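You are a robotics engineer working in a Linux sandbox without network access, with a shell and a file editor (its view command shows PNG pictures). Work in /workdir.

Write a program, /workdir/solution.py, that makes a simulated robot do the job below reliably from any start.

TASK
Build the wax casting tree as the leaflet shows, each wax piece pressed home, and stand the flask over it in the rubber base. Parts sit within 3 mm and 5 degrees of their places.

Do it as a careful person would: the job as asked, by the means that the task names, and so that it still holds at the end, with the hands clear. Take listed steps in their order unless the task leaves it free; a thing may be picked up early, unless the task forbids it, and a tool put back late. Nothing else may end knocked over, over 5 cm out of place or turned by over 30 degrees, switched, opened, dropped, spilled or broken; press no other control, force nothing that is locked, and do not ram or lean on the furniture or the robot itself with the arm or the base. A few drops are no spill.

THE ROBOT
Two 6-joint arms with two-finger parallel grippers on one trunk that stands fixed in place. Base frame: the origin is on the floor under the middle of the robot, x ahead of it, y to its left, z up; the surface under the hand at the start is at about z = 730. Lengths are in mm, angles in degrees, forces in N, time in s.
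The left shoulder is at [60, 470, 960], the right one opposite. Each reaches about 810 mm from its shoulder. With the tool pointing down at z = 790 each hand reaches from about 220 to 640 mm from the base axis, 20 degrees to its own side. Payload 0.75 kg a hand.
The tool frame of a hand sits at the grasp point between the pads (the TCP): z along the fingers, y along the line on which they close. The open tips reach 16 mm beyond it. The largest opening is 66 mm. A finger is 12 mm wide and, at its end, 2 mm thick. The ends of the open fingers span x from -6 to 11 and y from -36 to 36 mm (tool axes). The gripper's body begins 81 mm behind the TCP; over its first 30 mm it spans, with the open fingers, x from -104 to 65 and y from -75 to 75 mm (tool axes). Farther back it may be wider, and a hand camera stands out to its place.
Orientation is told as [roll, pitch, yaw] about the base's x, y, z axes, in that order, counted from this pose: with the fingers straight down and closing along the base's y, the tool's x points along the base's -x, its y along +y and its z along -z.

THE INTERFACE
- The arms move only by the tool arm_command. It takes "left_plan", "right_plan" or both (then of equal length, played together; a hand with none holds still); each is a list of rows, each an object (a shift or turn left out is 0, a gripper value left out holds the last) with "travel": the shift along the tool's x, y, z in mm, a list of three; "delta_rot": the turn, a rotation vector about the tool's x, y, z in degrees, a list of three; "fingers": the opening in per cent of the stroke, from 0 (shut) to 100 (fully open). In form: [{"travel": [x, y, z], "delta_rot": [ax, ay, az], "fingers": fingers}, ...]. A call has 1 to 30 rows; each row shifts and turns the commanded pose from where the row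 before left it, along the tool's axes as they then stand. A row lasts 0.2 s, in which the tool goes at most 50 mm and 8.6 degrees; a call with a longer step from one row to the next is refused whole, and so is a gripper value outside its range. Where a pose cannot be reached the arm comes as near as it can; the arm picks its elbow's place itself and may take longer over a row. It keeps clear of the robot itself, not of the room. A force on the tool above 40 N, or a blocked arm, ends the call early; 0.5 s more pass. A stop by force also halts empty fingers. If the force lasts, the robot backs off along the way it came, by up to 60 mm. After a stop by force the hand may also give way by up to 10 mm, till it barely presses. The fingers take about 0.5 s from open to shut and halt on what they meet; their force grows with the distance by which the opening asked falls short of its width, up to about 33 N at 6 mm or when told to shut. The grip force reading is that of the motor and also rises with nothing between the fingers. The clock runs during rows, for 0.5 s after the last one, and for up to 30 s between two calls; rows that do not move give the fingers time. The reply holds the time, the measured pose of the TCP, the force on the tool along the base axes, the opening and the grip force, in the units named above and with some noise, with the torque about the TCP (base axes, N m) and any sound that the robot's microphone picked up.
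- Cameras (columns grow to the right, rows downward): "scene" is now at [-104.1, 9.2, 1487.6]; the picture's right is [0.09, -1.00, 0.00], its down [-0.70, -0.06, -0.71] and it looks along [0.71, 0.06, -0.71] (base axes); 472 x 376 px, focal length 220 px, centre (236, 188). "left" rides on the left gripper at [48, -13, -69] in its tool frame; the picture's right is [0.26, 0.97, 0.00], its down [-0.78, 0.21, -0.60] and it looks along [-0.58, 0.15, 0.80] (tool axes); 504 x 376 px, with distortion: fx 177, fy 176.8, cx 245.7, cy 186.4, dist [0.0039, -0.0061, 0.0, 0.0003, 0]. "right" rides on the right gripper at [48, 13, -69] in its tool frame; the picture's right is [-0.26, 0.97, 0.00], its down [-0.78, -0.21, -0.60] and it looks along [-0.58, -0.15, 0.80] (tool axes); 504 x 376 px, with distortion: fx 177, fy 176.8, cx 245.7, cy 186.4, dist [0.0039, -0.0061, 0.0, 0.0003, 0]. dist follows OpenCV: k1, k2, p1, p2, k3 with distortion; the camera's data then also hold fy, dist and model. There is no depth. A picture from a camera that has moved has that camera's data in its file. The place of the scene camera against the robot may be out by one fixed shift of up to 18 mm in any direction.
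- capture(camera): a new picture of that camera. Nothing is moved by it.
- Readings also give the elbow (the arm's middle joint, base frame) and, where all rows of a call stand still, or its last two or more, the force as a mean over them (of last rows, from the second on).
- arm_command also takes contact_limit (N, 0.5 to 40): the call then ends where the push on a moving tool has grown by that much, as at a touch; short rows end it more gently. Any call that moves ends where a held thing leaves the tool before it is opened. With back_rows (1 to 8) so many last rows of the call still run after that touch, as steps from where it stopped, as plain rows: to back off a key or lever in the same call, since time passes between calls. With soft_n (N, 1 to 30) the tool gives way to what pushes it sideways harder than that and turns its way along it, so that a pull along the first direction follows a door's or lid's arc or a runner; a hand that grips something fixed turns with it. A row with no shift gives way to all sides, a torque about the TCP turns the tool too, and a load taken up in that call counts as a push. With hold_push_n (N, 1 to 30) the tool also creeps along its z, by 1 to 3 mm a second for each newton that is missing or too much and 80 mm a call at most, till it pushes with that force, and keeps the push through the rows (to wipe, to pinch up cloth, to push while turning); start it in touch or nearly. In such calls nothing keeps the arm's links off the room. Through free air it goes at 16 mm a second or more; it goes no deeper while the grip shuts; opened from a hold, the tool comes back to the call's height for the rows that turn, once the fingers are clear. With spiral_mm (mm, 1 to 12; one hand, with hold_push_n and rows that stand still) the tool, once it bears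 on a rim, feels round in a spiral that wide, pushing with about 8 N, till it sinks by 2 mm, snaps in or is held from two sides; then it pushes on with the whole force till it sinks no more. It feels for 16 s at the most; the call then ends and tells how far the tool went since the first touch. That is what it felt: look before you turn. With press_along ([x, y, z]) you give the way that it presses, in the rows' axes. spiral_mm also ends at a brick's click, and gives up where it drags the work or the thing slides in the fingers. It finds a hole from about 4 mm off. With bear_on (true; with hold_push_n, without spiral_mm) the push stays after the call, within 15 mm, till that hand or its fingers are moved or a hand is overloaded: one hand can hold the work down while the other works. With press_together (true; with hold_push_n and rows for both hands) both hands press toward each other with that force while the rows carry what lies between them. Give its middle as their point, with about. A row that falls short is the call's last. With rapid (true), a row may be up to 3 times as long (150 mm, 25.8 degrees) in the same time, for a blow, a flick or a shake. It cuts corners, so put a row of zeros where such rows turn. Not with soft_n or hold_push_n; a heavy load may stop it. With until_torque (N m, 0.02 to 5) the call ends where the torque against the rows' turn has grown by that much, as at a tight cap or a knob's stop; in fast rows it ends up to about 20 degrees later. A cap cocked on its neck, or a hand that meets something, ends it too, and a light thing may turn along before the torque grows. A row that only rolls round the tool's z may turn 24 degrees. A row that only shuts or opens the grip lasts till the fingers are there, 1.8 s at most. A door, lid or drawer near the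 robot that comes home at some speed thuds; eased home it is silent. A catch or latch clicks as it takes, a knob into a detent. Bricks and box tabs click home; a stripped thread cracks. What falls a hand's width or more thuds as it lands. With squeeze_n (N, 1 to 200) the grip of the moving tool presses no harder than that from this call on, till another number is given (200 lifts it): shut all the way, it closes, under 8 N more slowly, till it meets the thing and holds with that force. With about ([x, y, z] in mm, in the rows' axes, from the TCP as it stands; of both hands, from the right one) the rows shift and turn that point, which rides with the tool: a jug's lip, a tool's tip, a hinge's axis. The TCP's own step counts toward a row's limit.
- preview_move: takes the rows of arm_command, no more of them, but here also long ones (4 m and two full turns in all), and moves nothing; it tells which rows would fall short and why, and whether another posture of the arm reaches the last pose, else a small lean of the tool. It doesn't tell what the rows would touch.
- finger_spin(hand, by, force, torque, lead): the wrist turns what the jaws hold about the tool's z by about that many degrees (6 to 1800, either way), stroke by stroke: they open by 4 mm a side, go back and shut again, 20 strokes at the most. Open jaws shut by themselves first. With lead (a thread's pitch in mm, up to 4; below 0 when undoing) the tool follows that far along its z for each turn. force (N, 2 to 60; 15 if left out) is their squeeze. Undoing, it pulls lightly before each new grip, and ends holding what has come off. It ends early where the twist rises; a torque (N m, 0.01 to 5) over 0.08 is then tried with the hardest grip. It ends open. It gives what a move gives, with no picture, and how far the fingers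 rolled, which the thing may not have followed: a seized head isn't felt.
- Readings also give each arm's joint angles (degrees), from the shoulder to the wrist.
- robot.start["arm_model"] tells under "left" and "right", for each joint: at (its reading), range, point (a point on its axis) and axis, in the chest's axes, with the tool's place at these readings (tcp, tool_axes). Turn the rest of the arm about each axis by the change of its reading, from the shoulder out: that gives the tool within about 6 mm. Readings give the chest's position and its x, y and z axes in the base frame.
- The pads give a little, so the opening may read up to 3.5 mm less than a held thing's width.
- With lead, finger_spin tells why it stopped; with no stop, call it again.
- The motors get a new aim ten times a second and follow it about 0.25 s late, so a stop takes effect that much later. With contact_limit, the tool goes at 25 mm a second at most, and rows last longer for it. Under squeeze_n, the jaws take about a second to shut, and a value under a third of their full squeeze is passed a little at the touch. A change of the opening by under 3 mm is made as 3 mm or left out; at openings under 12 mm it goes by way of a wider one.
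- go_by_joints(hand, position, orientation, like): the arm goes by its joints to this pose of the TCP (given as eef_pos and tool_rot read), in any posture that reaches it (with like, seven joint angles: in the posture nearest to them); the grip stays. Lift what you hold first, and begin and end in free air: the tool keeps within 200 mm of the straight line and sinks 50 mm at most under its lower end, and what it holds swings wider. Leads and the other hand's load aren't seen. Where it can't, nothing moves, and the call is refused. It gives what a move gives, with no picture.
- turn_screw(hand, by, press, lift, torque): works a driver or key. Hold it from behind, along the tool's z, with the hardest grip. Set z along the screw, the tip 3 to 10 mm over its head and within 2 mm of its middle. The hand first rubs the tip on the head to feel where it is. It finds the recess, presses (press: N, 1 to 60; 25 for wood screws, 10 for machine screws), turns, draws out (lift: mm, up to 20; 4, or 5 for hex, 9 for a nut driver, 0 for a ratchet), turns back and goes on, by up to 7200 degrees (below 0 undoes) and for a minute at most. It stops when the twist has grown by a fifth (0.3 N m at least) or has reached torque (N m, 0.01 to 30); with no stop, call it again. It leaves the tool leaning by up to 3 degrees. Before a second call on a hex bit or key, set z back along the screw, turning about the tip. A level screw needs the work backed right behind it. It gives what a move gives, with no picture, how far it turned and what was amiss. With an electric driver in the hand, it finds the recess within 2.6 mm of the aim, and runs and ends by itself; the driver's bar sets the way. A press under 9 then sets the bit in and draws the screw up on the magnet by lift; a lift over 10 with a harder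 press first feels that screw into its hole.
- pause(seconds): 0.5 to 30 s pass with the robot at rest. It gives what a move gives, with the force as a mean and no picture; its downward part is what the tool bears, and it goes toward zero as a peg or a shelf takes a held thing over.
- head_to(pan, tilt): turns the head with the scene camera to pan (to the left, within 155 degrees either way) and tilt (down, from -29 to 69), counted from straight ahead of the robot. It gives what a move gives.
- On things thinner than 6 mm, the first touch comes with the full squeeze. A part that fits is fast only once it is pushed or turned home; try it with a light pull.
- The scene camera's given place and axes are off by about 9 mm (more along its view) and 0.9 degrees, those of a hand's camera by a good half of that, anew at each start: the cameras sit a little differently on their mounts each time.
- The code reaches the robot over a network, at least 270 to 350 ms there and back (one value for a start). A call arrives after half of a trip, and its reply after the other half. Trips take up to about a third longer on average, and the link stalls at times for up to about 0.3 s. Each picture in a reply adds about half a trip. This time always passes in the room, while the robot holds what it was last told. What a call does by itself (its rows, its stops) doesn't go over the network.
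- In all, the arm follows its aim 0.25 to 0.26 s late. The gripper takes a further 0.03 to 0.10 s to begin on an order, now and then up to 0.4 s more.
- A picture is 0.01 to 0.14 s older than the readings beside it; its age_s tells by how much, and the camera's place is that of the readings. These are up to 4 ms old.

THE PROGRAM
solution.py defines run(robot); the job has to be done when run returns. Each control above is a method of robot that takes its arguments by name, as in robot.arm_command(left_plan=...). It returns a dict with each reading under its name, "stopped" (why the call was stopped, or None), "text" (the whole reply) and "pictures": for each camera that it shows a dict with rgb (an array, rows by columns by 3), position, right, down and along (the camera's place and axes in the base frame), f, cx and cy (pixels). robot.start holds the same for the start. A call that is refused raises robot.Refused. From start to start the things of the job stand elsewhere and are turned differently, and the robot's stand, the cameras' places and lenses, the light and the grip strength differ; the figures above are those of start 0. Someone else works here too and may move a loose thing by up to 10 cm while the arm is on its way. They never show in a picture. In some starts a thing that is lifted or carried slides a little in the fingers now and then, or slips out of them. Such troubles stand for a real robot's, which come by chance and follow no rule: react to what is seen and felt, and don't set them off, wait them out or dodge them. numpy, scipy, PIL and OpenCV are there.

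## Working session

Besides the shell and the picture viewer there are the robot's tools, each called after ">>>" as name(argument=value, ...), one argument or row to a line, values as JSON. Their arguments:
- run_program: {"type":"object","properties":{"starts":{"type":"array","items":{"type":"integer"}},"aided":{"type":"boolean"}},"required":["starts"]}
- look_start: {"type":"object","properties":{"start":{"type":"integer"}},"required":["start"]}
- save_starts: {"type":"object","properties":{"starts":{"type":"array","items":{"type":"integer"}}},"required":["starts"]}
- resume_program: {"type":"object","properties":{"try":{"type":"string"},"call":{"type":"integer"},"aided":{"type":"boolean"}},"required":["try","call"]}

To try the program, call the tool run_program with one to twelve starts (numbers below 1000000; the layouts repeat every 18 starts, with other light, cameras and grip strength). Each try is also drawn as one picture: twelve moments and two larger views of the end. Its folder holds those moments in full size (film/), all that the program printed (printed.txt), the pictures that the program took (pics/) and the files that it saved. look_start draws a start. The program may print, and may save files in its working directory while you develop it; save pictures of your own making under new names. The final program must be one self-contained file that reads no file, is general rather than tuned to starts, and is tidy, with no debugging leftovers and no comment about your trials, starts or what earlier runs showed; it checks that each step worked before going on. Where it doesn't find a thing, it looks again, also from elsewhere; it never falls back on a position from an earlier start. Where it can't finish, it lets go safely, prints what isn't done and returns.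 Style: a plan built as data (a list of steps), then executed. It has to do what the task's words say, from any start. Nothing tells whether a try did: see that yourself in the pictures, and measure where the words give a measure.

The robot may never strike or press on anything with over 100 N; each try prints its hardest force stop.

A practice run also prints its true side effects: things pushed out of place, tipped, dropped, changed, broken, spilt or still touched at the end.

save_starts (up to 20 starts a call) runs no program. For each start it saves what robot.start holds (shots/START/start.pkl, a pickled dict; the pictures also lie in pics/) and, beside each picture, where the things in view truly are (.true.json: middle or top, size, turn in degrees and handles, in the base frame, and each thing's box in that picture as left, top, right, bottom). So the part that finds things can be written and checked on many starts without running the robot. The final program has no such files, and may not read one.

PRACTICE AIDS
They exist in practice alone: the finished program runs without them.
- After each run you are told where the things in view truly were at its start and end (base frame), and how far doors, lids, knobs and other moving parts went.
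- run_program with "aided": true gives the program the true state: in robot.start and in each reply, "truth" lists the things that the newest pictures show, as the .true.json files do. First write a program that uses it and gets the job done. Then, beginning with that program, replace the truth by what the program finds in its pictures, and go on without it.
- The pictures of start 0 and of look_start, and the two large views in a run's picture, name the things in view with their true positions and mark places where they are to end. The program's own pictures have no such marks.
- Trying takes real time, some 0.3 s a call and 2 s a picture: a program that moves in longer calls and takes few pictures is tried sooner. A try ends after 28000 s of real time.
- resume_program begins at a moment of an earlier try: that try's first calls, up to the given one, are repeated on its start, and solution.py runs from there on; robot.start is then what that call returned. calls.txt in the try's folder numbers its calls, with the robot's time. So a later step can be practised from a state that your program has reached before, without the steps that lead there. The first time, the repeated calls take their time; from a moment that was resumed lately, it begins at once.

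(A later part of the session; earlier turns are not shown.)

```bash
cd /workdir && cat src/i_grasp.py
```

```text
# ------------------------------------------------------------------------------------ planning

class Grip:
    """A way to hold a thing. Its frame lies between the pads, with y along the closing line and z up.

    aligns: how truly the pads line the thing up, in degrees about the frame's axes.
    askew: how far the thing turns in its rack to suit the pads. low: the tips rest on the board.
    """

    def __init__(self, frame, tilt, width, opening, cost, aligns, askew=0, bite=5, low=False):
        self.frame, self.width, self.opening, self.cost = frame, width, opening, cost
        self.aligns, self.askew, self.low = np.array(aligns), askew, low
        self.hold = frame @ lean(0, tilt) @ shift(-3, 0, bite - 16)
        self.take = spin(askew) @ self.hold


def face_grips(height, width, lag=0):
    """Grips on the faces of a flat piece; lag is the angle to the pads within which friction holds it."""
    return [Grip(spin(side + lag * np.sign(askew)) @ shift(z=height), tilt, width, 22 + abs(askew) / 4,
                 abs(tilt - 42) / 5 + abs(askew) / 4 + 10 * lag * bool(askew),
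                 (1, 50, 50 if lag and not askew else 1), askew)
            for side, tilt, askew in box((-90, 90), range(22, 63, 5), (0, -9, 9, -17, 17, -25, 25))]


def edge_grips(height, width, lying):
    """Grips on the edges of a flat piece; lying is the height of these edges when it lies on the board."""
    grips = [Grip(spin(side) @ shift(z=height), tilt, width, width + 14, 8 + abs(tilt - 42) / 5, (50, 50, 50))
             for side, tilt in box((0, 180), range(22, 73, 5))]
    return grips + [Grip(spin(side) @ shift(lying - 6.3, 0, height), tilt, width, width + 12, 60 + abs(tilt - 66) / 5,
                         (50, 50, 50), low=True) for side, tilt in box((0, 180), range(50, 87, 4))]


def trunk_grips(height, width):
    return [Grip(spin(side) @ shift(z=height), tilt, width, 30, abs(tilt - 35) / 5, (1, 50, 50))
            for side, tilt in box(range(0, 360, 15), range(5, 70, 10))]


def wall_grips(radius, top, width):
    return [Grip(spin(angle) @ shift(radius, 0, top - 9 + tilt / 12) @ spin(side), tilt, width, 28,
                 abs(tilt - 20) / 5, (4, 50, 50), bite=9)
            for angle, side, tilt in box(range(0, 360, 15), (-90, 90), range(0, 55, 10))]


GRIPS = {"ring": face_grips(31, 6.7) + edge_grips(25, 21.6, 3.3),
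         "leaf": face_grips(30, 3.8, lag=3) + edge_grips(26.5, 16.2, 2.5),
         "fan": face_grips(32, 3.8, lag=3) + edge_grips(35.5, 20.8, 2.3),
         "red": trunk_grips(39, 12.2), "green": trunk_grips(47, 11),
         "flask": wall_grips(FLASK_RADIUS - 1, FLASK_HEIGHT, 2)}


class Seat:
    """A place for a thing: its pose there, the turns that look alike, and how it goes in."""

    def __init__(self, parent, T, turns, depth=PEG, rise=PEG + HOVER, snaps=True):
        self.parent, self.T, self.turns = parent, T, turns
        self.depth, self.rise, self.snaps, self.filled = depth, rise, snaps, False

    def world(self):
        return self.parent.world() @ self.T


class Move:
    """An arm takes a thing by a grip to a seat, where it stands at one of the seat's turns."""

    def __init__(self, arm, body, grip, seat, turn_):
        self.arm, self.body, self.grip, self.seat, self.turn = arm, body, grip, seat, turn_

    def goal(self, rise):
        """The tool's pose with the held thing upright, so far above its seat."""
        return self.seat.world() @ shift(z=rise) @ spin(self.turn) @ inverse(self.body.T)

    def miss(self):
        """How far the foot of the thing is beside and above its seat."""
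        x, y, z = carry(inverse(self.seat.world()), self.body.position)
        return np.hypot(x, y), z


def strain(q):
    """How awkward postures are: stretched out, with a straight wrist or near a joint's stop."""
    over = [(q[..., 1] - 52) / 4, (30 - q[..., 4]) / 6, (np.abs(q[..., 3]) - 110) / 15, (np.abs(q[..., 5]) - 130) / 15,
            (q[..., 4] - 105) / 6, (40 - q[..., 2]) / 8]
    return np.nan_to_num((np.maximum(over, 0) ** 2).sum(0), nan=np.inf)


def reach_cost(arm, poses, rises):
    """The strain of tool poses and of the places straight above them."""
    costs = [strain(arm.angles_for(shift(z=rise) @ poses.reshape(-1, 4, 4))) for rise in rises]
    return np.max(costs, axis=0).reshape(poses.shape[:-2])


def headroom(world, arm, body, gap, T):
    """The least clearance of the hand on its way down to a tool pose."""
    room = Room(world, arm, gap, spare=[body], alone=True)
    return min(room.at(q, 8) for q in arm.angles_for(np.array([shift(z=rise) @ T for rise in (0, 12, HOVER)])))


def pick_headroom(world, arm, body, grip):
    T = body.world() @ grip.take
    points, radii = arm.balls(arm.angles_for(T[None])[0], grip.opening, np.zeros((0, 3)))
    own = body.shape.clearance(carry(inverse(body.world()), points), radii, 8)
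    return min(headroom(world, arm, body, grip.opening, shift(z=5 * grip.low) @ T), 2 * own)


def crowding(clearance):
    return np.inf if clearance < 2 else 40 / clearance - 5


def first(entries):
    return entries[0]


def cheapest(costs, extra):
    """The index with the least sum of a known cost and an extra one that is dear to work out."""
    best = np.inf, None
    for tried, i in enumerate(np.argsort(costs, axis=None)):
        index = np.unravel_index(i, costs.shape)
        if costs[index] >= best[0] or best[1] and tried > 300:
            break
        best = min(best, (costs[index] + extra(*index), index), key=first)
    return best


def plan_move(world, arm, body, seat):
    """The best way for an arm to take a thing to a seat, with its cost."""
    upright = angle_between(body.world()[:3, 2], EZ) < 30
    grips = [grip for grip in GRIPS[body.name] if not (grip.low if upright else grip.askew)]
    takes = body.world() @ np.array([grip.take for grip in grips])
    places = seat.world() @ np.array([spin(angle) for angle in seat.turns]) @ np.array([[grip.hold] for grip in grips])
    lift = seat.rise if body is world.flask else HOVER
    costs = reach_cost(arm, takes, (0, lift)) / 2 + [grip.cost for grip in grips]
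    costs = costs[:, None] + reach_cost(arm, places, (0, seat.rise))
    picking = functools.cache(lambda i: crowding(pick_headroom(world, arm, body, grips[i])))
    cost, index = cheapest(costs, lambda i, j: picking(i) if picking(i) == np.inf else
                           picking(i) + crowding(headroom(world, arm, body, grips[i].width + 9, places[i, j])))
    return cost, index and Move(arm, body, grips[index[0]], seat, seat.turns[index[1]])


def stands(world, body):
    """The free holes in the racks, where a flat piece can be stood for a new grip."""
    taken = carry(inverse(world.board.world()), [thing.middle for thing in world.things if thing is not body])
    holes = [hole for hole in itertools.chain(*RACKS.values()) if cdist([hole], taken[:, :2]).min() > 25]
    yaws = (0, -20, 20) if angle_between(body.world()[:3, 2], EZ) < 30 else (0, -20, 20, -45, 45, 90)
    return [Seat(world.board, shift(x, y, RACK_TOP - PEG) @ spin(yaw), (0, 180), snaps=False)
            for x, y in holes for yaw in yaws if body.name in RACKS]


def plan_relay(world, body, seat):
    """The best first move of a flat piece to a stand from which it can go on to its seat."""
    best, home = (np.inf, None), body.T
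    for stand in stands(world, body):
        body.T = stand.T
        onward = plan_move(world, world.builder, body, seat)[0]
        body.T = home
        for arm in world.arms if onward < best[0] else ():
            cost, move = plan_move(world, arm, body, stand)
            best = min(best, (cost + onward, move), key=first)
    return best


def plan_stow(world, arm):
    """The best move of the held piece to a stand, or None."""
    moves = [Move(arm, arm.held, arm.move.grip, stand, turn_) for stand in stands(world, arm.held) for turn_ in (0, 180)]
    goals = np.reshape([move.goal(0) for move in moves], (-1, 4, 4))
    room = lambda i: crowding(headroom(world, arm, arm.held, arm.gap + 10, goals[i]))
    index = moves and cheapest(reach_cost(arm, goals, (0, PEG + HOVER)), room)[1]
    return moves[index[0]] if index else None


def plan_step(world, name, seats):
    """The next move towards filling one of the seats with a thing of the given kind."""
    bodies = [body for body in world.stock[name] if not body.placed]
    seats, arms = [seat for seat in seats if not seat.filled], world.arms
    if name in RACKS:
        arms, side = [world.builder], np.sign(world.builder.kinematics.shoulder[1])
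        bodies.sort(key=lambda body: -side * body.position[1])
        seats.sort(key=lambda seat: side * seat.T[1, 3])
    for body in bodies:
        options = [plan_move(world, arm, body, seats[0]) for arm in arms]
        if name in RACKS and options[0][0] > 25:
            cost, move = plan_relay(world, body, seats[0])
            options.append((cost + 15, move))
        cost, move = min(options, key=first)
        if move:
            return move
    raise Trouble(f"no way to take the {name} to its place")


def plan_turn(world, handle, angle):
    """The arm, the grip and the arc that take a part of the tree as far as they can through an angle."""
    grips, centre = [grip for grip in GRIPS[handle.name] if not (grip.askew or grip.low)], world.base.world()
    for share in (1, 0.85, 0.7, 0.55):
        arc = [centre @ spin(part) @ inverse(centre) for part in np.linspace(0, share * angle, 16)]
        poses = np.array([[T @ handle.world() @ grip.hold for T in arc[::5]] for grip in grips])
        costs = np.array([reach_cost(arm, poses, (0, HOVER)).max(1) for arm in world.arms])
        room = lambda i, j: min(headroom(world, world.arms[i], handle, grips[j].opening, T) for T in poses[j])
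        index = cheapest(costs + [grip.cost for grip in grips], lambda i, j: crowding(room(i, j)))[1]
        if index:
            return world.arms[index[0]], grips[index[1]], arc
    raise Trouble("no way to turn the tree")


def plan_stance(world):
    """Which arm sets the flat pieces, and how far the base is turned to bring their cups within its reach."""
    red = shift(z=BOSS_TOP - PEG)
    green = red @ shift(z=RED_TOP - PEG)
    seats = np.array([red @ shift(x, y, RED_CUP_TOP - PEG) for x, y in RED_CUPS]
                     + [green @ shift(x, y, GREEN_CUP_TOP - PEG) for x, y in GREEN_CUPS])
    holds = np.array([grip.hold for grip in GRIPS["ring"] if grip.cost < 5 and not grip.askew])
    takes = {name: np.array([grip.take for grip in GRIPS[name] if grip.cost < 15]) for name in RACKS}
    pieces = [piece.world() @ takes[name] for name in RACKS for piece in world.stock[name]]
    options = []
    for arm in world.arms:
        relays = sum(reach_cost(arm, poses, [0]).min() > 15 for poses in pieces)
        for angle in (0, -20, 20, -28, 28, -36, 36):
            worst = reach_cost(arm, world.board.world() @ spin(angle) @ seats[:, None] @ holds, [0]).min(1).max()
            options.append((worst + 3 * relays + (4 + abs(angle) / 20) * bool(angle), arm, angle))
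    return min(options, key=first)[1:]
```

```bash
cd /workdir && cat src/j_handle.py src/k_job.py; cat ed.py; cat mk.sh
```

```text
# ------------------------------------------------------------------------------------ handling

def settle(arm, goal, point, tolerance):
    """Nudges a point of the hand to where it would be with the tool at the goal."""
    for _ in range(5):
        now = carry(arm.tool.world(), point)
        error = carry(goal, point) - now
        if np.linalg.norm(error) < tolerance:
            return
        arm.nudge(now, error, np.ones(3))


def confirm(world, arm, body):
    """Makes sure that a thing stands where it is believed to be, or nearly."""
    view = arm.view()
    if not world.fit(view, arm, [body]) and body.samples:
        body.loosen(spread((3, 3, 1), (4, 4, 8)), shift(*body.shape.middle))
        if not world.fit(view, arm, [body]):
            raise Lost(body)


def reach_for(world, arm, body, grip):
    """Brings the open fingers down round a thing, checking on the way that it is still there."""
    goal = lambda rise: shift(z=rise) @ body.world() @ grip.take
    far = arm.angles_for(np.array([goal(rise) for rise in (70, 55, 40, HOVER)]))
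    room = Room(world, arm, grip.opening, alone=True)
    travel(world, arm, next((q for q in far if room.at(q) > 10), arm.exact(goal(HOVER))), grip.opening)
    if Room(world, arm, grip.opening, spare=[body]).at(arm.exact(goal(0))) < 1:
        park(world, world.other(arm))
    last, pinch = 2 * grip.low, carry(inverse(grip.hold), grip.frame[:3, 3])
    for rise, step in ((18, 10), (last, 4)):
        confirm(world, arm, body)
        arm.slide(goal(rise), step)
    confirm(world, arm, body)
    settle(arm, goal(last), pinch, 1.0)
    if grip.low:
        arm.press(goal(-1), carry(goal(0), pinch), 2)


def shut_on(arm, body, grip):
    arm.grip(0, rest=5)
    if abs(arm.gap - grip.width) > 1.5 + 0.1 * grip.width:
        withdraw(arm, grip.opening)
        raise Lost(body)


def withdraw(arm, gap, rise=HOVER + 10):
    arm.grip(gap, rest=4)
    arm.slide(shift(z=rise) @ arm.tool.world(), 6)


def pick(world, move):
    arm, body, grip = move.arm, move.body, move.grip
    reach_for(world, arm, body, grip)
    shut_on(arm, body, grip)
    body.T = body.T @ spin(grip.askew)
    body.attach(arm.tool)
    arm.move, arm.weight = move, FLASK_WEIGHT * (body is world.flask)
    turning = 6 if grip.aligns[2] < 5 else 0.6 if body.name in RACKS else 2
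    body.loosen(spread((0.7, 2, 0.5), (3, 2, turning)), grip.frame)
    body.pin(inverse(grip.hold), spread((50, 0.25, 50), grip.aligns), grip.frame)
    arm.slide(shift(z=HOVER) @ arm.tool.world(), 4)
    check_hold(arm)
    study(world, arm, [arm])


def study(world, arm, eyes, slack=1.0):
    """Finds anew how the thing sits in the fingers, allowing for ever larger slides."""
    body, found = arm.held, False
    views, clear = [(eye, eye.view()) for eye in eyes], 0.42 if body is world.flask else 0.5
    for scale in (slack, 2.5, 6):
        body.loosen(scale * spread((1, 0.2, 1), (0.5, 2, 0.12 if body.name in RACKS else 0.5)), arm.move.grip.frame)
        supports = [(world.fit(view, eye, [body]), body.support, body.samples) for eye, view in views]
        found = any(fits for fits, _, _ in supports)
        if found and all(support > clear or samples < 40 for _, support, samples in supports):
            return
    if not found and world.flask is not body:
        raise Lost(body)


def post_observer(world, arm, seat):
    """Takes the free hand's camera to where it sees best how the held thing leans between the fingers."""
    mouth, size = carry(seat.world(), seat.depth * EZ), arm.held.shape.radius
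    across = arm.tool.world()[:3, 1]

    def doubt(eyes):
        rays = (eyes - mouth)[:, None] / 130
        square = (rays ** 2).sum(-1, keepdims=True)
        sureness = (np.eye(3) - rays * rays.transpose(0, 2, 1) / square) / square + np.outer(across, across)
        return np.sqrt(np.diagonal(np.linalg.inv(sureness + 0.02 * np.eye(3)), axis1=1, axis2=2) @ [1, 1, 0.5]) / 2

    heights, ignored = ([1, 60, 120], world.things) if arm.held is world.flask else ([1, 10, 22], [arm.held])
    points = mouth + np.outer(heights, EZ)
    return watch(world, world.other(arm), points, (50 + 1.5 * size, 330), doubt, ignored=ignored)


def lower(move, offset):
    """Feels the held thing down to the mouth of its seat; tells whether it got there in line."""
    arm, seat = move.arm, move.seat
    for _ in range(14):
        error = carry(seat.world(), [*offset, seat.depth]) - arm.held.position
        height, aside = -error[2], np.hypot(*error[:2])
        if height < 0.2:
            return aside < 2
        error[2] = np.clip(-1 - height, -2.5, 0) if aside < 0.7 + 0.2 * height else np.clip(2 - height, -2, 1)
        arm.nudge(arm.held.position, error, np.array([1, 1, 0.7]))
        check_hold(arm)
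        if height > 2:
            arm.trim()
    return height < 1.5


def snapped(world):
    return any("snap" in sound for sound in world.sounds)


def enter(move):
    """Wiggles the thing down into its seat with a light push; tells whether it went in."""
    for force, sway in ((4, 2.5), (4, 3.5), (5, 4)):
        move.arm.press(move.goal(move.miss()[1] - 2), move.body.position, force, sway)
        check_hold(move.arm)
        aside, height = move.miss()
        if height < 2.5 or aside > 3:
            break
    return -3 < height < 2.5 and aside < 4


def press_home(world, move):
    """Presses ever harder, as long as the thing stays in line, until it snaps."""
    for force in range(8, 25, 4):
        aside, height = move.miss()
        if snapped(world) or aside > 4.5 or height < -3.5:
            return
        move.arm.press(move.goal(height - 0.7), move.body.position, force)
        check_hold(move.arm)


def line_up(world, move, eyes, rise):
    move.arm.slide(move.goal(rise), 4, relax=False)
    study(world, move.arm, eyes, 0.3)


def back_off(move):
    """Lifts the held thing straight up if it is in its seat or just over it."""
    aside, height = move.miss()
    if aside < 15 and height < move.seat.rise - 5:
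        move.arm.slide(shift(z=move.seat.rise - height) @ move.arm.tool.world(), 4)


def insert(world, move):
    """Takes the held thing to its seat and presses it home."""
    arm, seat = move.arm, move.seat
    back_off(move)
    travel(world, arm, arm.exact(move.goal(seat.rise)))
    eyes = [world.other(arm), arm] if post_observer(world, arm, seat) else [arm]
    study(world, arm, eyes)
    for rise in np.arange(seat.rise, seat.depth + 25, -25)[1:]:
        line_up(world, move, eyes, rise)
        settle(arm, move.goal(move.miss()[1]), move.body.T[:3, 3], 1.5)
    world.sounds, entered = [], False
    for attempt in range(6):
        if not entered:
            line_up(world, move, eyes, seat.depth + 9)
        if (entered or lower(move, world.rng.normal(0, 0.2 * attempt, 2))) and enter(move) and seat.snaps:
            press_home(world, move)
        arm.slacken()
        world.base.loosen(spread((0.3, 0.3, 0), (0, 0, 0.7)))
        if snapped(world):
            return
        study(world, arm, eyes, 1.5)
        aside, height = move.miss()
        entered = aside < 2.5 and -3 < height < seat.depth - 4
        if entered and height < 2 and not seat.snaps:
            return
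        if not entered:
            arm.slide(shift(z=seat.depth + 12 - height) @ arm.tool.world(), 4)
            study(world, arm, eyes)
    raise Trouble(f"the {move.body.name} does not go in")


def let_go(arm, parent):
    if arm.weight:
        arm.weight = 0
        arm.slacken()
    arm.held.attach(parent)
    arm.move = None


def release(world, move):
    """Lets go of a thing in its seat, and looks whether it stays there."""
    arm, body, seat = move.arm, move.body, move.seat
    let_go(arm, seat.parent)
    turn_ = wrap(heading(inverse(seat.T) @ body.T), 90 if body in (world.red, world.green) else 360)
    body.reset(seat.parent, seat.T @ spin(turn_), spread(0.2 if seat.snaps else 0.7, (0.5, 0.5, 1)))
    seat.filled = body.placed = seat.snaps
    withdraw(arm, arm.gap + 10)
    confirm(world, arm, body)
    if np.abs(move.miss()).max() > 2.5:
        raise Trouble(f"the {body.name} is not in its seat")
    seat.filled, body.placed = True, seat.parent is not world.board


def lay_down(world, arm):
    """Sets the held thing down on a bare part of the board."""
    body = arm.held
    back_off(arm.move)
    foot = np.r_[body.middle[:2], carry(body.world(), body.shape.corners)[:, 2].min()]
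    spots = carry(world.board.world(), box(range(-130, 100, 30), range(-290, 100, 30), [0]))
    goals = np.array([shift(*(spot - foot)) @ arm.tool.world() for spot in spots])
    room = Room(world, arm, arm.gap + 10, alone=True)
    costs = reach_cost(arm, goals, (0, HOVER)) + np.linalg.norm(spots - foot, axis=1) / 100
    index = cheapest(costs, lambda i: 60 - 3 * room.at(arm.angles_for(shift(z=20) @ goals[i])[0], 20))[1]
    if index:
        travel(world, arm, arm.exact(shift(z=HOVER) @ goals[index]))
        arm.slide(goals[index], 3)
    let_go(arm, world.board)
    world.things.remove(body)
    withdraw(arm, arm.gap + 10)


def put_away(world, arm):
    """Frees a hand: a flat piece goes back into a rack if it can, anything else onto the board."""
    with contextlib.suppress(Trouble):
        back_off(arm.move)
        move = plan_stow(world, arm)
        if move:
            arm.move = move
            insert(world, move)
            release(world, move)
    if arm.held:
        lay_down(world, arm)


def turn_tree(world, handle, angle):
    """Turns the tree with its base, by its topmost part, until it stands at an angle to the board."""
    base = world.base
    for _ in range(4):
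        change = angle - heading(inverse(world.board.world()) @ world.red.world())
        if abs(change) < (6 if angle else 2.5):
            return
        arm, grip, arc = plan_turn(world, handle, change)
        reach_for(world, arm, handle, grip)
        shut_on(arm, handle, grip)
        start = arm.tool.world()
        arm.follow([arm.exact(T @ start) for T in arc[1:]])
        base.T = base.T @ spin(heading(arm.tool.world() @ inverse(start)))
        base.loosen(spread((0.5, 0.5, 0), (0, 0, 3)))
        world.board.loosen(spread((1, 1, 0), (0, 0, 0.3)))
        arm.slacken()
        withdraw(arm, grip.opening)
        confirm(world, arm, base)
    raise Trouble("the tree does not turn")


# ----------------------------------------------------------------------------------------- job

def write_off(world, body):
    """Forgets the place of a thing that was moved or has slipped; what is left in the fingers is laid down."""
    for arm in world.arms:
        if arm.held is body and arm.gap > 1.2:
            lay_down(world, arm)
        elif arm.held is body:
            let_go(arm, world.board)
    world.things = [thing for thing in world.things if thing is not body]


def find_missing(world):
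    for body in itertools.chain(*reversed(world.stock.values())):
        if not body.placed and (body not in world.things or body.name in LOOSE and body.misses >= 2):
            find(world, body)


def fill(world, name, seats):
    """Fills each of the seats with a thing of the given kind; a second setback in one grip calls for a new one."""
    move, faulty, setbacks = None, None, 0
    while not all(seat.filled for seat in seats):
        try:
            if not (move and move.arm.held):
                find_missing(world)
                move = plan_step(world, name, seats)
                pick(world, move)
            insert(world, move)
            release(world, move)
        except Trouble as trouble:
            setbacks += 1
            if setbacks > 4 + len(seats):
                raise
            print(f"Trying again: {trouble}.")
            if isinstance(trouble, Lost) and not trouble.body.placed:
                write_off(world, trouble.body)
            elif move and move is faulty and move.arm.held:
                put_away(world, move.arm)
            faulty = move


def take_stance(world):
    world.builder, angle = plan_stance(world)
    turn_tree(world, world.red, angle)


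def give_up(world):
    for arm in world.arms:
        with contextlib.suppress(Trouble):
            if arm.held:
                put_away(world, arm)
    with contextlib.suppress(Trouble):
        clear_hands(world)


def make_plan(world):
    """The leaflet's steps, as (what, action, arguments)."""
    square, flat, any_way = (0, 90, 180, 270), (0, 180), range(0, 360, 15)
    trunk = lambda parent, top: [Seat(parent, shift(z=top - PEG), square)]
    cups = lambda parent, places, top: [Seat(parent, shift(x, y, top - PEG), flat) for x, y in places]
    rim = [Seat(world.base, shift(z=BASE_FLOOR), any_way, depth=BASE_RIM - BASE_FLOOR, rise=145, snaps=False)]
    return [
        ("find the board", find_board, ()),
        ("find the tiers and the flask", find_loose_things, ()),
        ("press the red tier into the base", fill, ("red", trunk(world.base, BOSS_TOP))),
        ("bring the cups within reach", take_stance, ()),
        ("press the rings into the red cups", fill, ("ring", cups(world.red, RED_CUPS, RED_CUP_TOP))),
        ("press the green tier into the red one", fill, ("green", trunk(world.red, RED_TOP))),
        ("press the leaves into the green cups", fill, ("leaf", cups(world.green, GREEN_CUPS, GREEN_CUP_TOP))),
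        ("press the fan into the top", fill, ("fan", cups(world.green, [(0, 0)], GREEN_TOP))),
        ("leave the tree square to the board", turn_tree, (world.stock["fan"][0], 0)),
        ("stand the flask in the base", fill, ("flask", rim)),
        ("take the hands clear", clear_hands, ()),
    ]


def run(robot):
    world = World(robot)
    plan = make_plan(world)
    for number, (what, action, arguments) in enumerate(plan):
        try:
            action(world, *arguments)
        except Trouble as trouble:
            print(f"Giving up: {trouble}. Not done: " + "; ".join(step[0] for step in plan[number:]) + ".")
            give_up(world)
            return
        print(f"Done: {what}.")
def sub(f,a,b):
    import glob
    f=glob.glob('/workdir/src/'+f+'*')[0] if len(f)==1 else f
    s=open(f).read();assert s.count(a)==1,(f,a[:60],s.count(a));open(f,'w').write(s.replace(a,b))
def redef(f,name,new):
    "replace a top-level def/class (or method 'Class.meth') by new text"
    import glob,ast
    f=glob.glob('/workdir/src/'+f+'*')[0];s=open(f).read();body=ast.parse(s).body
    for part in name.split('.'):
        node=[n for n in body if getattr(n,'name',None)==part][0];body=node.body
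    L=s.split('\n');a=min([node.lineno]+[d.lineno for d in node.decorator_list])-1;b=node.end_lineno
    if new: L[a:b]=new.strip('\n').split('\n')
    else:
        while b<len(L) and not L[b]: b+=1
        L[a:b]=[]
    open(f,'w').write('\n'.join(L))
#!/bin/bash
# usage: mk.sh [experiment.py]  -> solution.py with the dev wrapper ; mk.sh final -> clean
cd /workdir
if [ "$1" = final ]; then cat src/*.py > solution.py; else cat src/*.py xk.py $1 dev.py > solution.py; fi
python3 -c "import ast;ast.parse(open('solution.py').read())" && wc -l solution.py
```

```bash
cd /workdir && cat xt.py xk.py dev.py
```

```text
# tracing (development only)
RESUME=None
START=int(os.getcwd().split('start')[-1].split('_')[0]) if 'start' in os.getcwd() else -1
FLASK_ONLY=()
def _plan(o,W):
    p=o(W)
    if START in FLASK_ONLY: p=p[:2]+p[-2:]
    DEV['plan']=p;DEV['W']=W
    return [(w,(lambda W,*a,i=i,f=f:_step(i,f,W,*a)),a) for i,(w,f,a) in enumerate(p)]
def _step(i,f,W,*a):
    DEV['step']=i;log('=== step',i,DEV['plan'][i][0],'cpu %.0f'%_tm.process_time())
    if 0<i<4 or i>7: stash(W)
    return f(W,*a)
hook('make_plan',_plan)
def _pick(o,W,m):
    g=m.grip;log('PICK',m.arm.name,m.body.name,'at',carry(inverse(W.board.world()),m.body.position).round(1),'tilt %.0f askew %d'%(angle_between(-g.hold[:3,2],EZ),g.askew),'to',m.seat.T[:3,3],'relay' if m.seat.parent is W.board else '','EDGE' if g.width>15 else '','LOW' if g.low else '','cpu %.0f'%_tm.process_time())
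    DEV['m']=m;o(W,m);log(' held: gap %.1f slip'%m.arm.gap,_slip(m.arm),'F',m.arm.force.round(0))
def _slip(arm):
    b=arm.held;g=arm.move.grip;x=untwist(inverse(inverse(g.hold)@g.frame)@b.T@g.frame);x[3:]/=DEG;return x.round(1)
hook('pick',_pick)
def _shut(o,arm,body,grip):
    x=untwist(inverse(body.world()@grip.take)@arm.tool.world());x[3:]/=DEG
    try: o(arm,body,grip)
    finally: log(' shut: off',x.round(1),'gap %.1f'%arm.gap,'F',arm.force.round(0))
hook('shut_on',_shut)
def _at(arm):
    m=DEV['m'];return rel(m.body,m.seat.world()@spin(m.turn))
def _study(o,W,arm,eyes,*a):
    DEV['note']='study';n=len(DEV['fits'])
    try: o(W,arm,eyes,*a)
    finally:
        b=DEV['m'].body;log('  study',[(f['call']+DEV.get('base',0),int(f['ok']),round(f['sur'])) for f in DEV['fits'][n:]],'sup %.2f/%d'%(b.support,b.samples),'at',_at(arm),'sd',b.doubt(DEV['m'].seat.parent)[:3].round(2),'slip',_slip(arm) if arm.held else '')
hook('study',_study)
def _obs(o,W,arm,seat):
    ok=o(W,arm,seat);log('  observer',ok,carry(inverse(seat.world()),W.other(arm).camera.position).round(0),'own',carry(inverse(seat.world()),arm.camera.position).round(0));return ok
hook('post_observer',_obs)
def _tr(arm):
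    if arm.held: DEV.setdefault('tr',[]).append('(%.1f %.1f|%.1f|%.0f)'%(*_at(arm)[:3],arm.force[2]))
def _flush(): t=' '.join(DEV.get('tr',[]));DEV['tr']=[];return t
def _nudge(o,arm,*a): o(arm,*a);_tr(arm)
hook('nudge',_nudge,Arm)
def _press(o,arm,g,p,f,sway=0): o(arm,g,p,f,sway);DEV.setdefault('tr',[]).append('%d%s:'%(f,'~' if sway else ''));_tr(arm)
hook('press',_press,Arm)
def _lower(o,m,*a):
    _tr(m.arm);r=None
    try: r=o(m,*a);return r
    finally: log('  lower',r,_flush())
hook('lower',_lower)
def _enter(o,m):
    r=None
    try: r=o(m);return r
    finally: log('  enter',r,_flush(),DEV['W'].sounds)
hook('enter',_enter)
def _push(o,W,m):
    try: o(W,m)
    finally: log('  push',_flush(),W.sounds)
hook('press_home',_push)
def _release(o,W,m):
    try: o(W,m)
    finally: log(' released',m.body.name,'at',rel(m.body,m.seat.world()),'sup %.2f/%d'%(m.body.support,m.body.samples),'base',rel(W.base,W.board.world()))
    stash(W)
hook('release',_release)
def _inspect(o,W,b,place):
    DEV['note']='inspect';r=o(W,b,place);log(' inspect',b.name,np.round(place),r,rel(b,W.board.world()),'world',b.middle.round(1),'sup %.2f/%d'%(b.support,b.samples));return r
hook('inspect',_inspect)
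def _confirm(o,W,arm,b):
    DEV['note']='confirm';T=b.world()
    try: o(W,arm,b)
    finally: log('  confirm',b.name,'sup %.2f/%d'%(b.support,b.samples),'moved',rel(b,T),'sur %.0f'%DEV['fits'][-1]['sur'])
hook('confirm',_confirm)
def _init(o,s,*a): o(s,*a);log('  TROUBLE',a[0] if a else '')
Trouble.__init__=lambda s,*a:_init(Exception.__init__,s,*a)
_job=run
def run(robot):
    if not RESUME: return _job(robot)
    DEV['base']=int(RESUME.split('_')[-1][:-4]);W,DEV['plan'],first=unstash(robot,RESUME);DEV['W']=W
    for i,(w,f,a) in list(enumerate(DEV['plan']))[first:]:
        _step(i,f,W,*a)
# shared experiment helpers (development only)
import os, pickle, types
def log(*a):
    with open('trace.txt','a') as f: print('[%d %.0fs]'%(ncall(),DEV.get('t',0)),*a,file=f)
def ncall(): return len(DEV['log'])-1+DEV.get('base',0)
def rel(a,T):
    x=untwist(inverse(T)@a.world());x[3:]/=DEG;return x.round(1)
def _named():
    g=globals();d={'class:'+k:v for k,v in g.items() if isinstance(v,(type,types.FunctionType)) and v.__module__==World.__module__}
    d.update({'shape:'+k:v for k,v in SHAPES.items()});d.update({'f%d'%i:v for i,v in enumerate(FINGERS+FINGER_COVERS+[HOUSING,LINK])});d['PARKED']=PARKED;return d
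def stash(W):
    ids={id(v):k for k,v in _named().items()};ids[id(W.robot)]='robot'
    class P(pickle.Pickler):
        def persistent_id(s,o): return ids.get(id(o))
    with open('st_%d.pkl'%ncall(),'wb') as f: P(f).dump((W,DEV['plan'],DEV['step']))
    log('STASH')
def unstash(robot,path):
    d={**_named(),'robot':robot}
    class U(pickle.Unpickler):
        def persistent_load(s,k): return d[k]
    return U(open(path,'rb')).load()
def hook(name,f,owner=None):
    if owner: o=getattr(owner,name);setattr(owner,name,lambda *a,**k:f(o,*a,**k))
    else: o=globals()[name];globals()[name]=lambda *a,**k:f(o,*a,**k)

# ---- development wrapper (never part of the final program)
import pickle as _pk, traceback as _tb, time as _tm
np.set_printoptions(suppress=True,precision=2,linewidth=160)
DEV={'log':[],'fits':[],'note':''}
class _Tap:
    def __init__(s,r): s._r=r;s.start=r.start;s.Refused=r.Refused;DEV['log'].append(('start',{},r.start))
    def __getattr__(s,n):
        def f(**k):
            o=getattr(s._r,n)(**k);DEV['log'].append((n,k,o));DEV['t']=o.get('time_s',DEV.get('t',0))
            if o.get('truth'): DEV['truth']=o['truth']
            if n=='arm_command':
                ex=[l for l in o['text'].split('\n') if l and not l.startswith(('left_','right_','time','chest','head','right joints allow','left joints allow','stops so'))]
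                if ex or o['stopped']: print('  ! call',len(DEV['log'])-1,o['stopped'],ex)
            return o
        return f
_fit=View.fit
def _fit2(s,wanted,scene,rng,needed=()):
    t=_tm.process_time();ok=_fit(s,wanted,scene,rng,needed);t=_tm.process_time()-t
    pts=[]
    for o in s.outlines(wanted,scene):
        P,m,_=s.linearize(o,inverse(s.camera.world())@o.body.world());e,w=s.edges(P,m,o.contrast,1.5);pts.append((o.body.name,P.astype(np.float32),(w*(np.abs(e)<1)).astype(np.float16)))
    call=max([i for i,l in enumerate(DEV['log']) if any(p['rgb'] is s.rgb for p in l[2].get('pictures',{}).values())],default=-1)
    DEV['fits'].append(dict(call=call,rgb=s.rgb,ok=ok,pts=pts,note=DEV['note'],t=t,sur=getattr(s,'surprise',0),cam=s.camera.world(),sup=[(b.name,round(float(b.support),2),int(b.samples)) for b in wanted if b.samples],poses=[(b.name,b.world()) for b in scene]))
    return ok
View.fit=_fit2
_run=run
def run(robot):
    try: _run(_Tap(robot))
    except Exception: print(_tb.format_exc()[-1500:])
    rgb=[];ids={}
    class P(_pk.Pickler):
        def persistent_id(s,o):
            if isinstance(o,np.ndarray) and o.dtype==np.uint8 and o.ndim==3:
                if id(o) not in ids: ids[id(o)]=len(rgb);rgb.append(o)
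                return ids[id(o)]
    with open('dev.pkl','wb') as f: P(f).dump({k:DEV[k] for k in ('log','fits')})
    for i in range(0,len(rgb),60): np.savez('rgb_%d.npz'%(i//60),*rgb[i:i+60])
```

```bash
cd /workdir && cat t67.py | head -70; echo ------; cat t69.py | head -50; echo -----; cat fake.py t40.py; sed -n 26,56p src/e_arm.py
```

```text
from t66 import *
def variant(name):
    if name=='old': return study
    def new(world, arm, eyes, slack=1.0):
        body=arm.held;flat=body.name in RACKS
        views=[(eye, eye.view()) for eye in eyes]
        for stage,sigma in enumerate(SIG[name]):
            if name[0]=='s' and stage in SCAN[name]:
                G=arm.move.grip.frame;slides=G@SL@inverse(G);sc=0
                for eye,view in views:
                    if view.outlines([body],world.scene(eye)): sc=sc+view.scan(body,[body],world.scene(eye),body.world()@slides)
                body.T=body.T@slides[np.argmax(sc-0.0005*np.abs(GR).sum(1))]
            body.loosen(spread((sigma[0],0.2,sigma[0]),(0.4,sigma[1],0.1 if flat else sigma[1]/4)),arm.move.grip.frame)
            res=[(world.fit(view, eye, [body]), body.support, body.samples, getattr(body,'foot',(1,0))) for eye, view in views]
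            found=any(r[0] for r in res)
            if found and all((s>0.5 or n<40) and (name[-1]!='f' or f[0]>0.45 or f[1]<10) for _,s,n,f in res): return
        if not found: raise Lost(body)
    return new
SIG={'w':[(2,6),(4,12),(6,15)],'wf':[(2,6),(4,12),(6,15)],'nf':[(1,2),(2.5,7),(5,15)],'mf':[(1.2,4),(3,10),(5,15)]}
GR=box(range(-7,8),range(-7,8),range(-42,43,3));SL=np.array([shift(x,0,z)@spin(a,EY) for x,z,a in GR])
SIG|={'s1f':[(1.2,4),(1.2,4),(5,15)],'s2f':[(1.2,4),(3,10),(1.2,4)],'s3f':[(1.2,4),(1.2,4),(1.2,4)]};SCAN={'s1f':[1],'s2f':[2],'s3f':[1,2]}
_ev=View.evidence
def ev(s,outline,T,slack,reach):
    r=_ev(s,outline,T,slack,reach);b=outline.body
    if b.name in RACKS:
        pixels,across,shifts=s.linearize(outline,T);J=np.c_[np.einsum("ni,nij->nj",across,shifts),outline.contrast.any(1)]
        e,w=s.edges(pixels+across*(J@slack)[:,None],across,outline.contrast,reach);m=outline.contrast.any(1)&(outline.points[:,2]<14)
        b.foot=((w*(np.abs(e)<1))[m].mean() if m.any() else 1,m.sum())
    return r
View.evidence=ev
def one(r,c,f,slip=None,seed=0):
    i,name,n,slack,miss,b=c;r.i=i;W,arm,eyes=loads(b,r);W.rng=np.random.default_rng(seed);body=arm.held
    if slip is not None: g=arm.move.grip.frame;body.T=body.T@g@twist(slip)@inverse(g)
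    try: f(W,arm,eyes,slack)
    except Lost: return np.full(6,99.)
    x=untwist(inverse(arm.move.seat.world()@spin(arm.move.turn))@body.world());x[3:]/=DEG;return x
if __name__=='__main__':
  names=sys.argv[2].split(',');rng=np.random.default_rng(1);E={k:[] for k in names}
  for run_ in sys.argv[1].split(','):
    r=Replay(run_,10000);C=pickle.load(open('st/studies_%s.pkl'%run_,'rb'))
    for c in C:
        if c[1] in RACKS and c[2]==2 and c[3]==1 and c[4][1]>20 and not (run_[-2:]=='38' and 120<c[0]<225):
            ref=one(r,c,variant('wf'));line='%s %d %s'%(run_[-2:],c[0],c[1])
            slips=[None]+[np.array([rng.normal()*2,0,rng.normal()*2,0,rng.choice([-1,1])*a*DEG,0]) for a in (7,12,22)]
            for k in names:
                e=[np.linalg.norm((one(r,c,variant(k),s,1)-ref)[:2]) for s in slips];E[k].append(e);line+=' | %s '%k+' '.join('%.1f'%v for v in e)
            print(line,flush=True)
  for k in names: e=np.array(E[k]);print(k,'median',np.median(e,0),'>1mm',(e>1).mean(0))
------
from t66 import *
def cues(shot,places):
    view=shot.view;look=view.look(0);light=look[...,2].copy()
    holes=np.array([h for h in FLASK_HOLES if abs(wrap(h[0]))<40],float);facing=np.arctan2(*(shot.eye-places).T[1::-1])/DEG;sc=[];sa=[]
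    for yaw in np.arange(-15,15,5):
        angles=(facing[:,None]+yaw+holes[:,0]+np.reshape([0,-15,15],(3,1,1)))*DEG
        wall=np.stack([np.cos(angles),np.sin(angles),0*angles],-1)*FLASK_RADIUS+holes[:,1:]*EZ
        px=shot.pixels(places[:,None]+wall);h,l,r=view.at(light,px);d=np.minimum(l,r)-h-np.abs(l-r)/2
        sc.append((np.clip(d,-0.03,0.08)*view.inside(px).all(0)).mean(1))
    def ring(r,z,img=light): return view.at(img,shot.pixels(places[:,None]+np.c_[circle(r,12)[1:],np.full(12,z)]))
    rim=np.clip(ring(52,140)-ring(34,140),-0.05,0.12).mean(1)
    grey=(look[...,0]+look[...,1]).copy()
    a=(facing[:,None]+np.repeat([-45,-15,15,45],3))*DEG;w=np.stack([44*np.cos(a),44*np.sin(a),np.tile([20,60,100],4)+0*a],-1)
    g=np.clip(shot.tint[:2].sum()-view.at(grey,shot.pixels(places[:,None]+w)),0,0.2).mean(1)
    return np.max(sc,0),rim,g
if __name__=='__main__':
    H=pickle.load(open('st/heads.pkl','rb'));out=[]
    for n,b,pic,true in H:
        W=loads(b,None)[0];shot=Snapshot(W,View(pic,W.head),None)
        places=box(*[np.arange(lo,hi,3.0) for lo,hi in WORK_AREA.T],[0]);c=np.array(cues(shot,places));d=np.linalg.norm(places[:,:2]-true,axis=1)
        out.append((n,c,d));print(n,' '.join('%.3f/%.3f'%(x[d<18].max(),x[d>30].max()) for x in [*c,c[0]+0.3*c[1],c[0]+0.3*c[1]+0.15*c[2]]))
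    pickle.dump(out,open('st/cues.pkl','wb'))
-----
# offline stand-in for the robot: kinematics + friction bands only, no pictures
from env import *
from tools import load
class Fake:
    class Refused(Exception): pass
    def __init__(s,n):
        s.start=S=load(n);s.K={h:Kinematics(S['arm_model'][h],np.array(S['chest position'])) for h in('left','right')}
        s.C={h:toolpose(S,h) for h in s.K};s.q={h:s.K[h].polish(np.array(S[h+'_joint angles'])[JOINTS],s.C[h]) for h in s.K};s.c={h:s.q[h].copy() for h in s.K}
        s.gap={h:66. for h in s.K};s.t=0;s.calls=s.pics=0;s.W=None;s.width=lambda h:0;s.after=lambda h:None
        s.mount={h:inverse(s.C[h])@picture_pose(S['pictures'][h]) for h in s.K};s.worst=(99,)
    def reply(s):
        r={'stopped':None,'text':'','time_s':s.t}
        for h,K in s.K.items():
            T,P,A=K.chain(s.q[h]);r[h+'_eef_pos']=T[:3,3];r[h+'_tool_rot']=Rotation.from_matrix(T[:3,:3]@TOOL_DOWN.T).as_euler('xyz',degrees=True)
            a=np.zeros(7);a[JOINTS]=s.q[h];r[h+'_joint angles']=a;r[h+'_finger_gap']=s.gap[h];r[h+'_grasp_force']=0
            w=np.linalg.solve(np.c_[np.cross(A,P[4]-P)/1000,A],-FRICTION_SHOWN*STIFFNESS*(s.c[h]-s.q[h]));r[h+'_force']=w[:3];r[h+'_torque']=w[3:]
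        return r
    def arm_command(s,left_plan=None,right_plan=None,**k):
        h='left' if left_plan else 'right';rows=left_plan or right_plan;assert len(rows)<=30;K=s.K[h]
        for row in rows:
            tv,dr=np.array(row.get('travel',[0]*3)),np.array(row.get('delta_rot',[0]*3));assert np.linalg.norm(tv)<=50 and np.linalg.norm(dr)<=8.6
            s.C[h]=s.C[h]@twist(np.r_[tv,dr*DEG]);s.c[h]=K.polish(s.c[h],s.C[h],4);s.q[h]=np.clip(s.q[h],s.c[h]-BAND[1],s.c[h]-BAND[0])
            if 'fingers' in row: s.gap[h]=max(row['fingers']*.66,s.width(h) if row['fingers']<5 else 0)
        dt=len(rows)*.2+.9;s.t+=dt;s.calls+=1;s.q[h]=s.c[h]+(s.q[h]-s.c[h])*np.exp(-1.5/CREEP)
        r=s.reply();r['heard']=s.after(h);return r
    def pause(s,seconds): s.t+=seconds;return s.reply()
    def head_to(s,**k): return s.reply()
    def capture(s,camera):
        s.pics+=1;s.t+=1;p=dict(s.start['pictures'][camera])
        if camera!='scene':
            T=s.K[camera].forward(s.q[camera])@s.mount[camera];p.update(position=T[:3,3],right=T[:3,0],down=T[:3,1],along=T[:3,2])
        return {'pictures':{camera:p}}
from fake import *
import fake,env
LAY={0:((470,70),(-103,-5,-173),(96,-51,56),(18,-157)),1:((420,-80),(-130,-103,120,28),(-51,-270,89),(42,-158)),3:((420,-80),(-70,-114,-6),(-80,-340,102,54),(74,-167)),4:((520,-180),(46,-295,86),(50,-144,179),(-174,9)),5:((470,70),(-80,-260,90,38),(-172,-56,86),(11,-299)),6:((570,20),(31,-131,17),(-128,48,78),(39,-280)),7:((570,-30),(-174,-216,-170),(-162,15,-52),(-3,-260)),8:((470,-30),(-156,-174,-125),(-173,-10,145),(9,-221)),9:((470,-80),(-161,-273,-53),(-156,-28,178),(-5,-239)),10:((470,20),(-202,-150,38,38),(-109,14,130),(30,-285)),11:((520,-130),(-46,-290,52),(61,-235,-1),(-158,19)),12:((470,-30),(-137,29,-168),(-19,-321,-56),(-6,-177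)),13:((420,20),(-120,-277,146,28),(40,-308,161),(31,-133)),14:((420,-30),(-121,-203,-68),(-116,-11,33),(69,-280)),15:((470,-130),(-29,-240,153),(107,-80,137),(-133,-20)),16:((470,-80),(102,37,-169),(-136,-284,-116),(-11,-285)),17:((470,20),(-127,-351,-129,38),(-85,-199,-81),(13,-303))}
G=env.__dict__;G['FLASK_WEIGHT']=0
def fit(s,wanted,scene,rng,needed=()):
    for b in wanted: b.support,b.samples=.8,100
    return True
View.fit=fit
def trial(n,verbose=True):
    r=Fake(n);W=World(r);b,red,green,fl=LAY[n];W.board.T=shift(*b,739)
    for body,p in((W.red,red),(W.green,green),(W.flask,(*fl,0))):
        T=spin(p[2])@spin(p[3] if len(p)>3 else 0,unit(np.array([1,1.,0])) if body is W.red else EX);body.T=shift(p[0],p[1],-carry(T,body.shape.corners)[:,2].min()-(9 if p[0]<-190 or p[1]<-335 else 0))@T
    W.things=[W.board,W.base]+[x for v in W.stock.values() for x in v];W.fixtures+=[W.body(k,W.board,np.eye(4)) for k in('table','leaflet')]
    cur={};log=[]
    def wrap_(name,f):
        o=G[name];G[name]=lambda *a,**k:f(o,*a,**k);return o
    def shut(o,arm,body,grip): r.width=lambda h:grip.width;return o(arm,body,grip)
    def ins(o,world,m):
        cur['m']=m;g=m.grip;q=m.arm.exact(m.seat.world()@spin(m.turn)@g.hold)
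        log.append('%s%s t%d%s s%.0f b%.0f%s'%(m.arm.name[0].upper(),m.body.name,angle_between(-g.hold[:3,2],EZ)+.5,' k%d'%g.askew if g.askew else ' EDGE' if g.width>15 else '',q[1],q[4],' RELAY' if m.seat.parent is W.board else ''));return o(world,m)
    def obs(o,world,arm,seat):
        ok=o(world,arm,seat);log[-1]+=' o%d'%np.linalg.norm(world.other(arm).camera.position-seat.world()[:3,3]) if ok else ' NOOBS';return ok
    def ent(o,m):
        if m.seat.snaps: return o(m)
        m.arm.slide(m.goal(0));return True
    old={k:wrap_(k,f) for k,f in(('enter',ent),('shut_on',shut),('insert',ins),('post_observer',obs))}
    def after(h):
        m=cur.get('m')
        if m and m.arm.held and m.arm.name==h:
            T=r.K[h].forward(r.q[h])@m.body.T;p=carry(inverse(m.seat.world()),T[:3,3])
            if p[2]<1 and np.hypot(*p[:2])<15: return 'snap'
    r.after=after;t0=time.time();clear_hands(W)
    try:
        for what,act,args in make_plan(W)[2:]:
            act(W,*args)
            if act in (G['take_stance'],G['turn_tree']): log.append('TURN %.0f'%heading(W.base.T))
    except Trouble as e:
        log.append('FAIL '+what+': '+str(e))
    G.update(old);print(n,'cpu %.0f sim %.0f calls %d pics %d'%(time.time()-t0,r.t,r.calls,r.pics),'; '.join(log),flush=True)
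if __name__=='__main__':
    for n in sys.argv[1:]: trial(int(n))
        self.at = np.zeros(6)
        self.shoulder, elbow, wrist = self.points[[1, 2, 4]]
        self.upper, self.fore = elbow - self.shoulder, wrist - elbow
        self.wrist = carry(inverse(self.tool), wrist)
        self.signs = np.sign([self.axes[0, 2], self.axes[3] @ self.fore, self.axes[5] @ self.fore])

    def chain(self, q):
        """The tool's pose and each joint's point and axis."""
        T, points, axes = np.eye(4), [], []
        for point, axis, angle in zip(self.points, self.axes, (q - self.at) * DEG):
            points.append(carry(T, point))
            axes.append(T[:3, :3] @ axis)
            R = turn(axis * angle)
            T = T @ pose(R, point - R @ point)
        return T @ self.tool, np.array(points), np.array(axes)

    def forward(self, q):
        return self.chain(q)[0]

    def solve(self, poses):
        """Joint angles, elbow up and wrist bent down, for tool poses; NaN where out of reach."""
        poses = np.reshape(poses, (-1, 4, 4))
        x, y, z = (poses[:, :3, :3] @ self.wrist + poses[:, :3, 3] - self.shoulder).T
        a, b, far = np.linalg.norm(self.upper), np.linalg.norm(self.fore), np.sqrt(x * x + y * y + z * z)
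        rise, azimuth = np.arctan2(z, np.hypot(x, y)), np.arctan2(y, x)
        upper = rise + np.arccos(np.clip((a * a + far * far - b * b) / (2 * a * far), -1, 1))
        fore = rise - np.arccos(np.clip((b * b + far * far - a * a) / (2 * b * far), -1, 1))
        shoulder = np.arctan2(self.upper[2], self.upper[0]) - upper
        pitch = np.arctan2(self.fore[2], self.fore[0]) - fore
        forearm = Rotation.from_euler("ZY", np.c_[azimuth, pitch])
        wrist = forearm.inv() * Rotation.from_matrix(poses[:, :3, :3] @ self.tool[:3, :3].T)
```

```bash
cd /workdir && ls; ls runs 2>/dev/null | tail -5; find . -name trace.txt | sort | tail -30 | xargs grep -h " inspect" | awk '{print $4, $(NF-1), $NF, ($0 ~ /True/)}' | sort | awk '{a[$1" "$4]=a[$1" "$4]" "$3} END{for(k in a) print k, a[k]}'
```

```text
ba.py
dev.py
e1.py
e10.py
e11.py
e2.py
e3.py
e4.py
e5.py
e6.py
e7.py
e8.py
e9.py
ed.py
env.py
fake.py
fing.pkl
fits12.pkl
fits30.pkl
kin.py
kit0.py
lib0.py
lib1.py
mk.sh
o1.txt
o2.txt
pics
replay.py
runs
sf.py
shots
show.py
solution.py
src
src_024
src_025
src_026
st
start0
t1.pkl
t1.py
t10.py
t11.py
t12.py
t13.py
t14.py
t15.py
t16.py
t17.py
t18.py
t19.py
t2.pkl
t2.py
t20.py
t21.py
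t22.py
t23.py
t24.py
t25.py
t3.py
t30.py
t31.py
t32.py
t33.py
t34.py
t35.py
t36.py
t4.py
t40.py
t41.py
t42.py
t42b.py
t43.py
t44.py
t45.py
t46.py
t47.py
t48.py
t49.py
t5.py
t50.py
t51.py
t52.py
t53.py
t54.py
t55.py
t56.py
t57.py
t58.py
t59.py
t6.py
t60.py
t61.py
t62.py
t63.py
t64.py
t65.py
t66.py
t67.py
t68.py
t69.py
t7.py
t70.py
t8.py
t9.py
tools.py
v
vis.py
x1.py
x10.py
x11.py
x12.py
x2.py
x3.py
x4.py
x5.py
x6.py
x7.py
x8.py
x9.py
xk.py
xk_old.py
xs.py
xt.py
025_start32
026_start22
026_start24
026_start29
026_start38
ring 0  0.00/0 0.00/0 0.00/17 0.00/64 0.01/119 0.01/162 0.01/75 0.01/81 0.02/187 0.02/80
ring 1  0.43/83 0.47/81 0.61/207 0.63/86 0.69/221 0.70/133
red 1  0.49/320 0.52/356 0.56/341 0.59/377 0.62/334 0.63/338 0.63/395 0.64/343 0.66/314 0.68/412 0.70/392 0.71/454 0.74/228 0.76/263 0.89/208
green 0  0.02/356 0.05/261
green 1  0.41/102 0.64/307 0.67/294 0.69/293 0.72/330 0.73/300 0.74/306 0.75/288 0.75/329 0.76/342 0.79/293 0.79/345 0.80/318 0.80/354 0.81/323 0.84/285 0.84/318 0.88/326
flask 0  0.00/0 0.00/0 0.00/0 0.05/169 0.05/169 0.05/169 0.05/227 0.06/172 0.06/347 0.14/164
flask 1  0.42/300 0.45/316 0.45/321 0.45/328 0.45/401 0.46/240 0.46/275 0.46/333 0.47/286 0.47/299 0.48/339 0.49/315 0.50/334 0.52/365 0.54/400 0.55/289 0.56/332 0.56/377 0.60/210 0.61/158 0.66/213 0.69/204 0.70/155 0.72/160 0.74/158 0.80/152 0.82/141
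```

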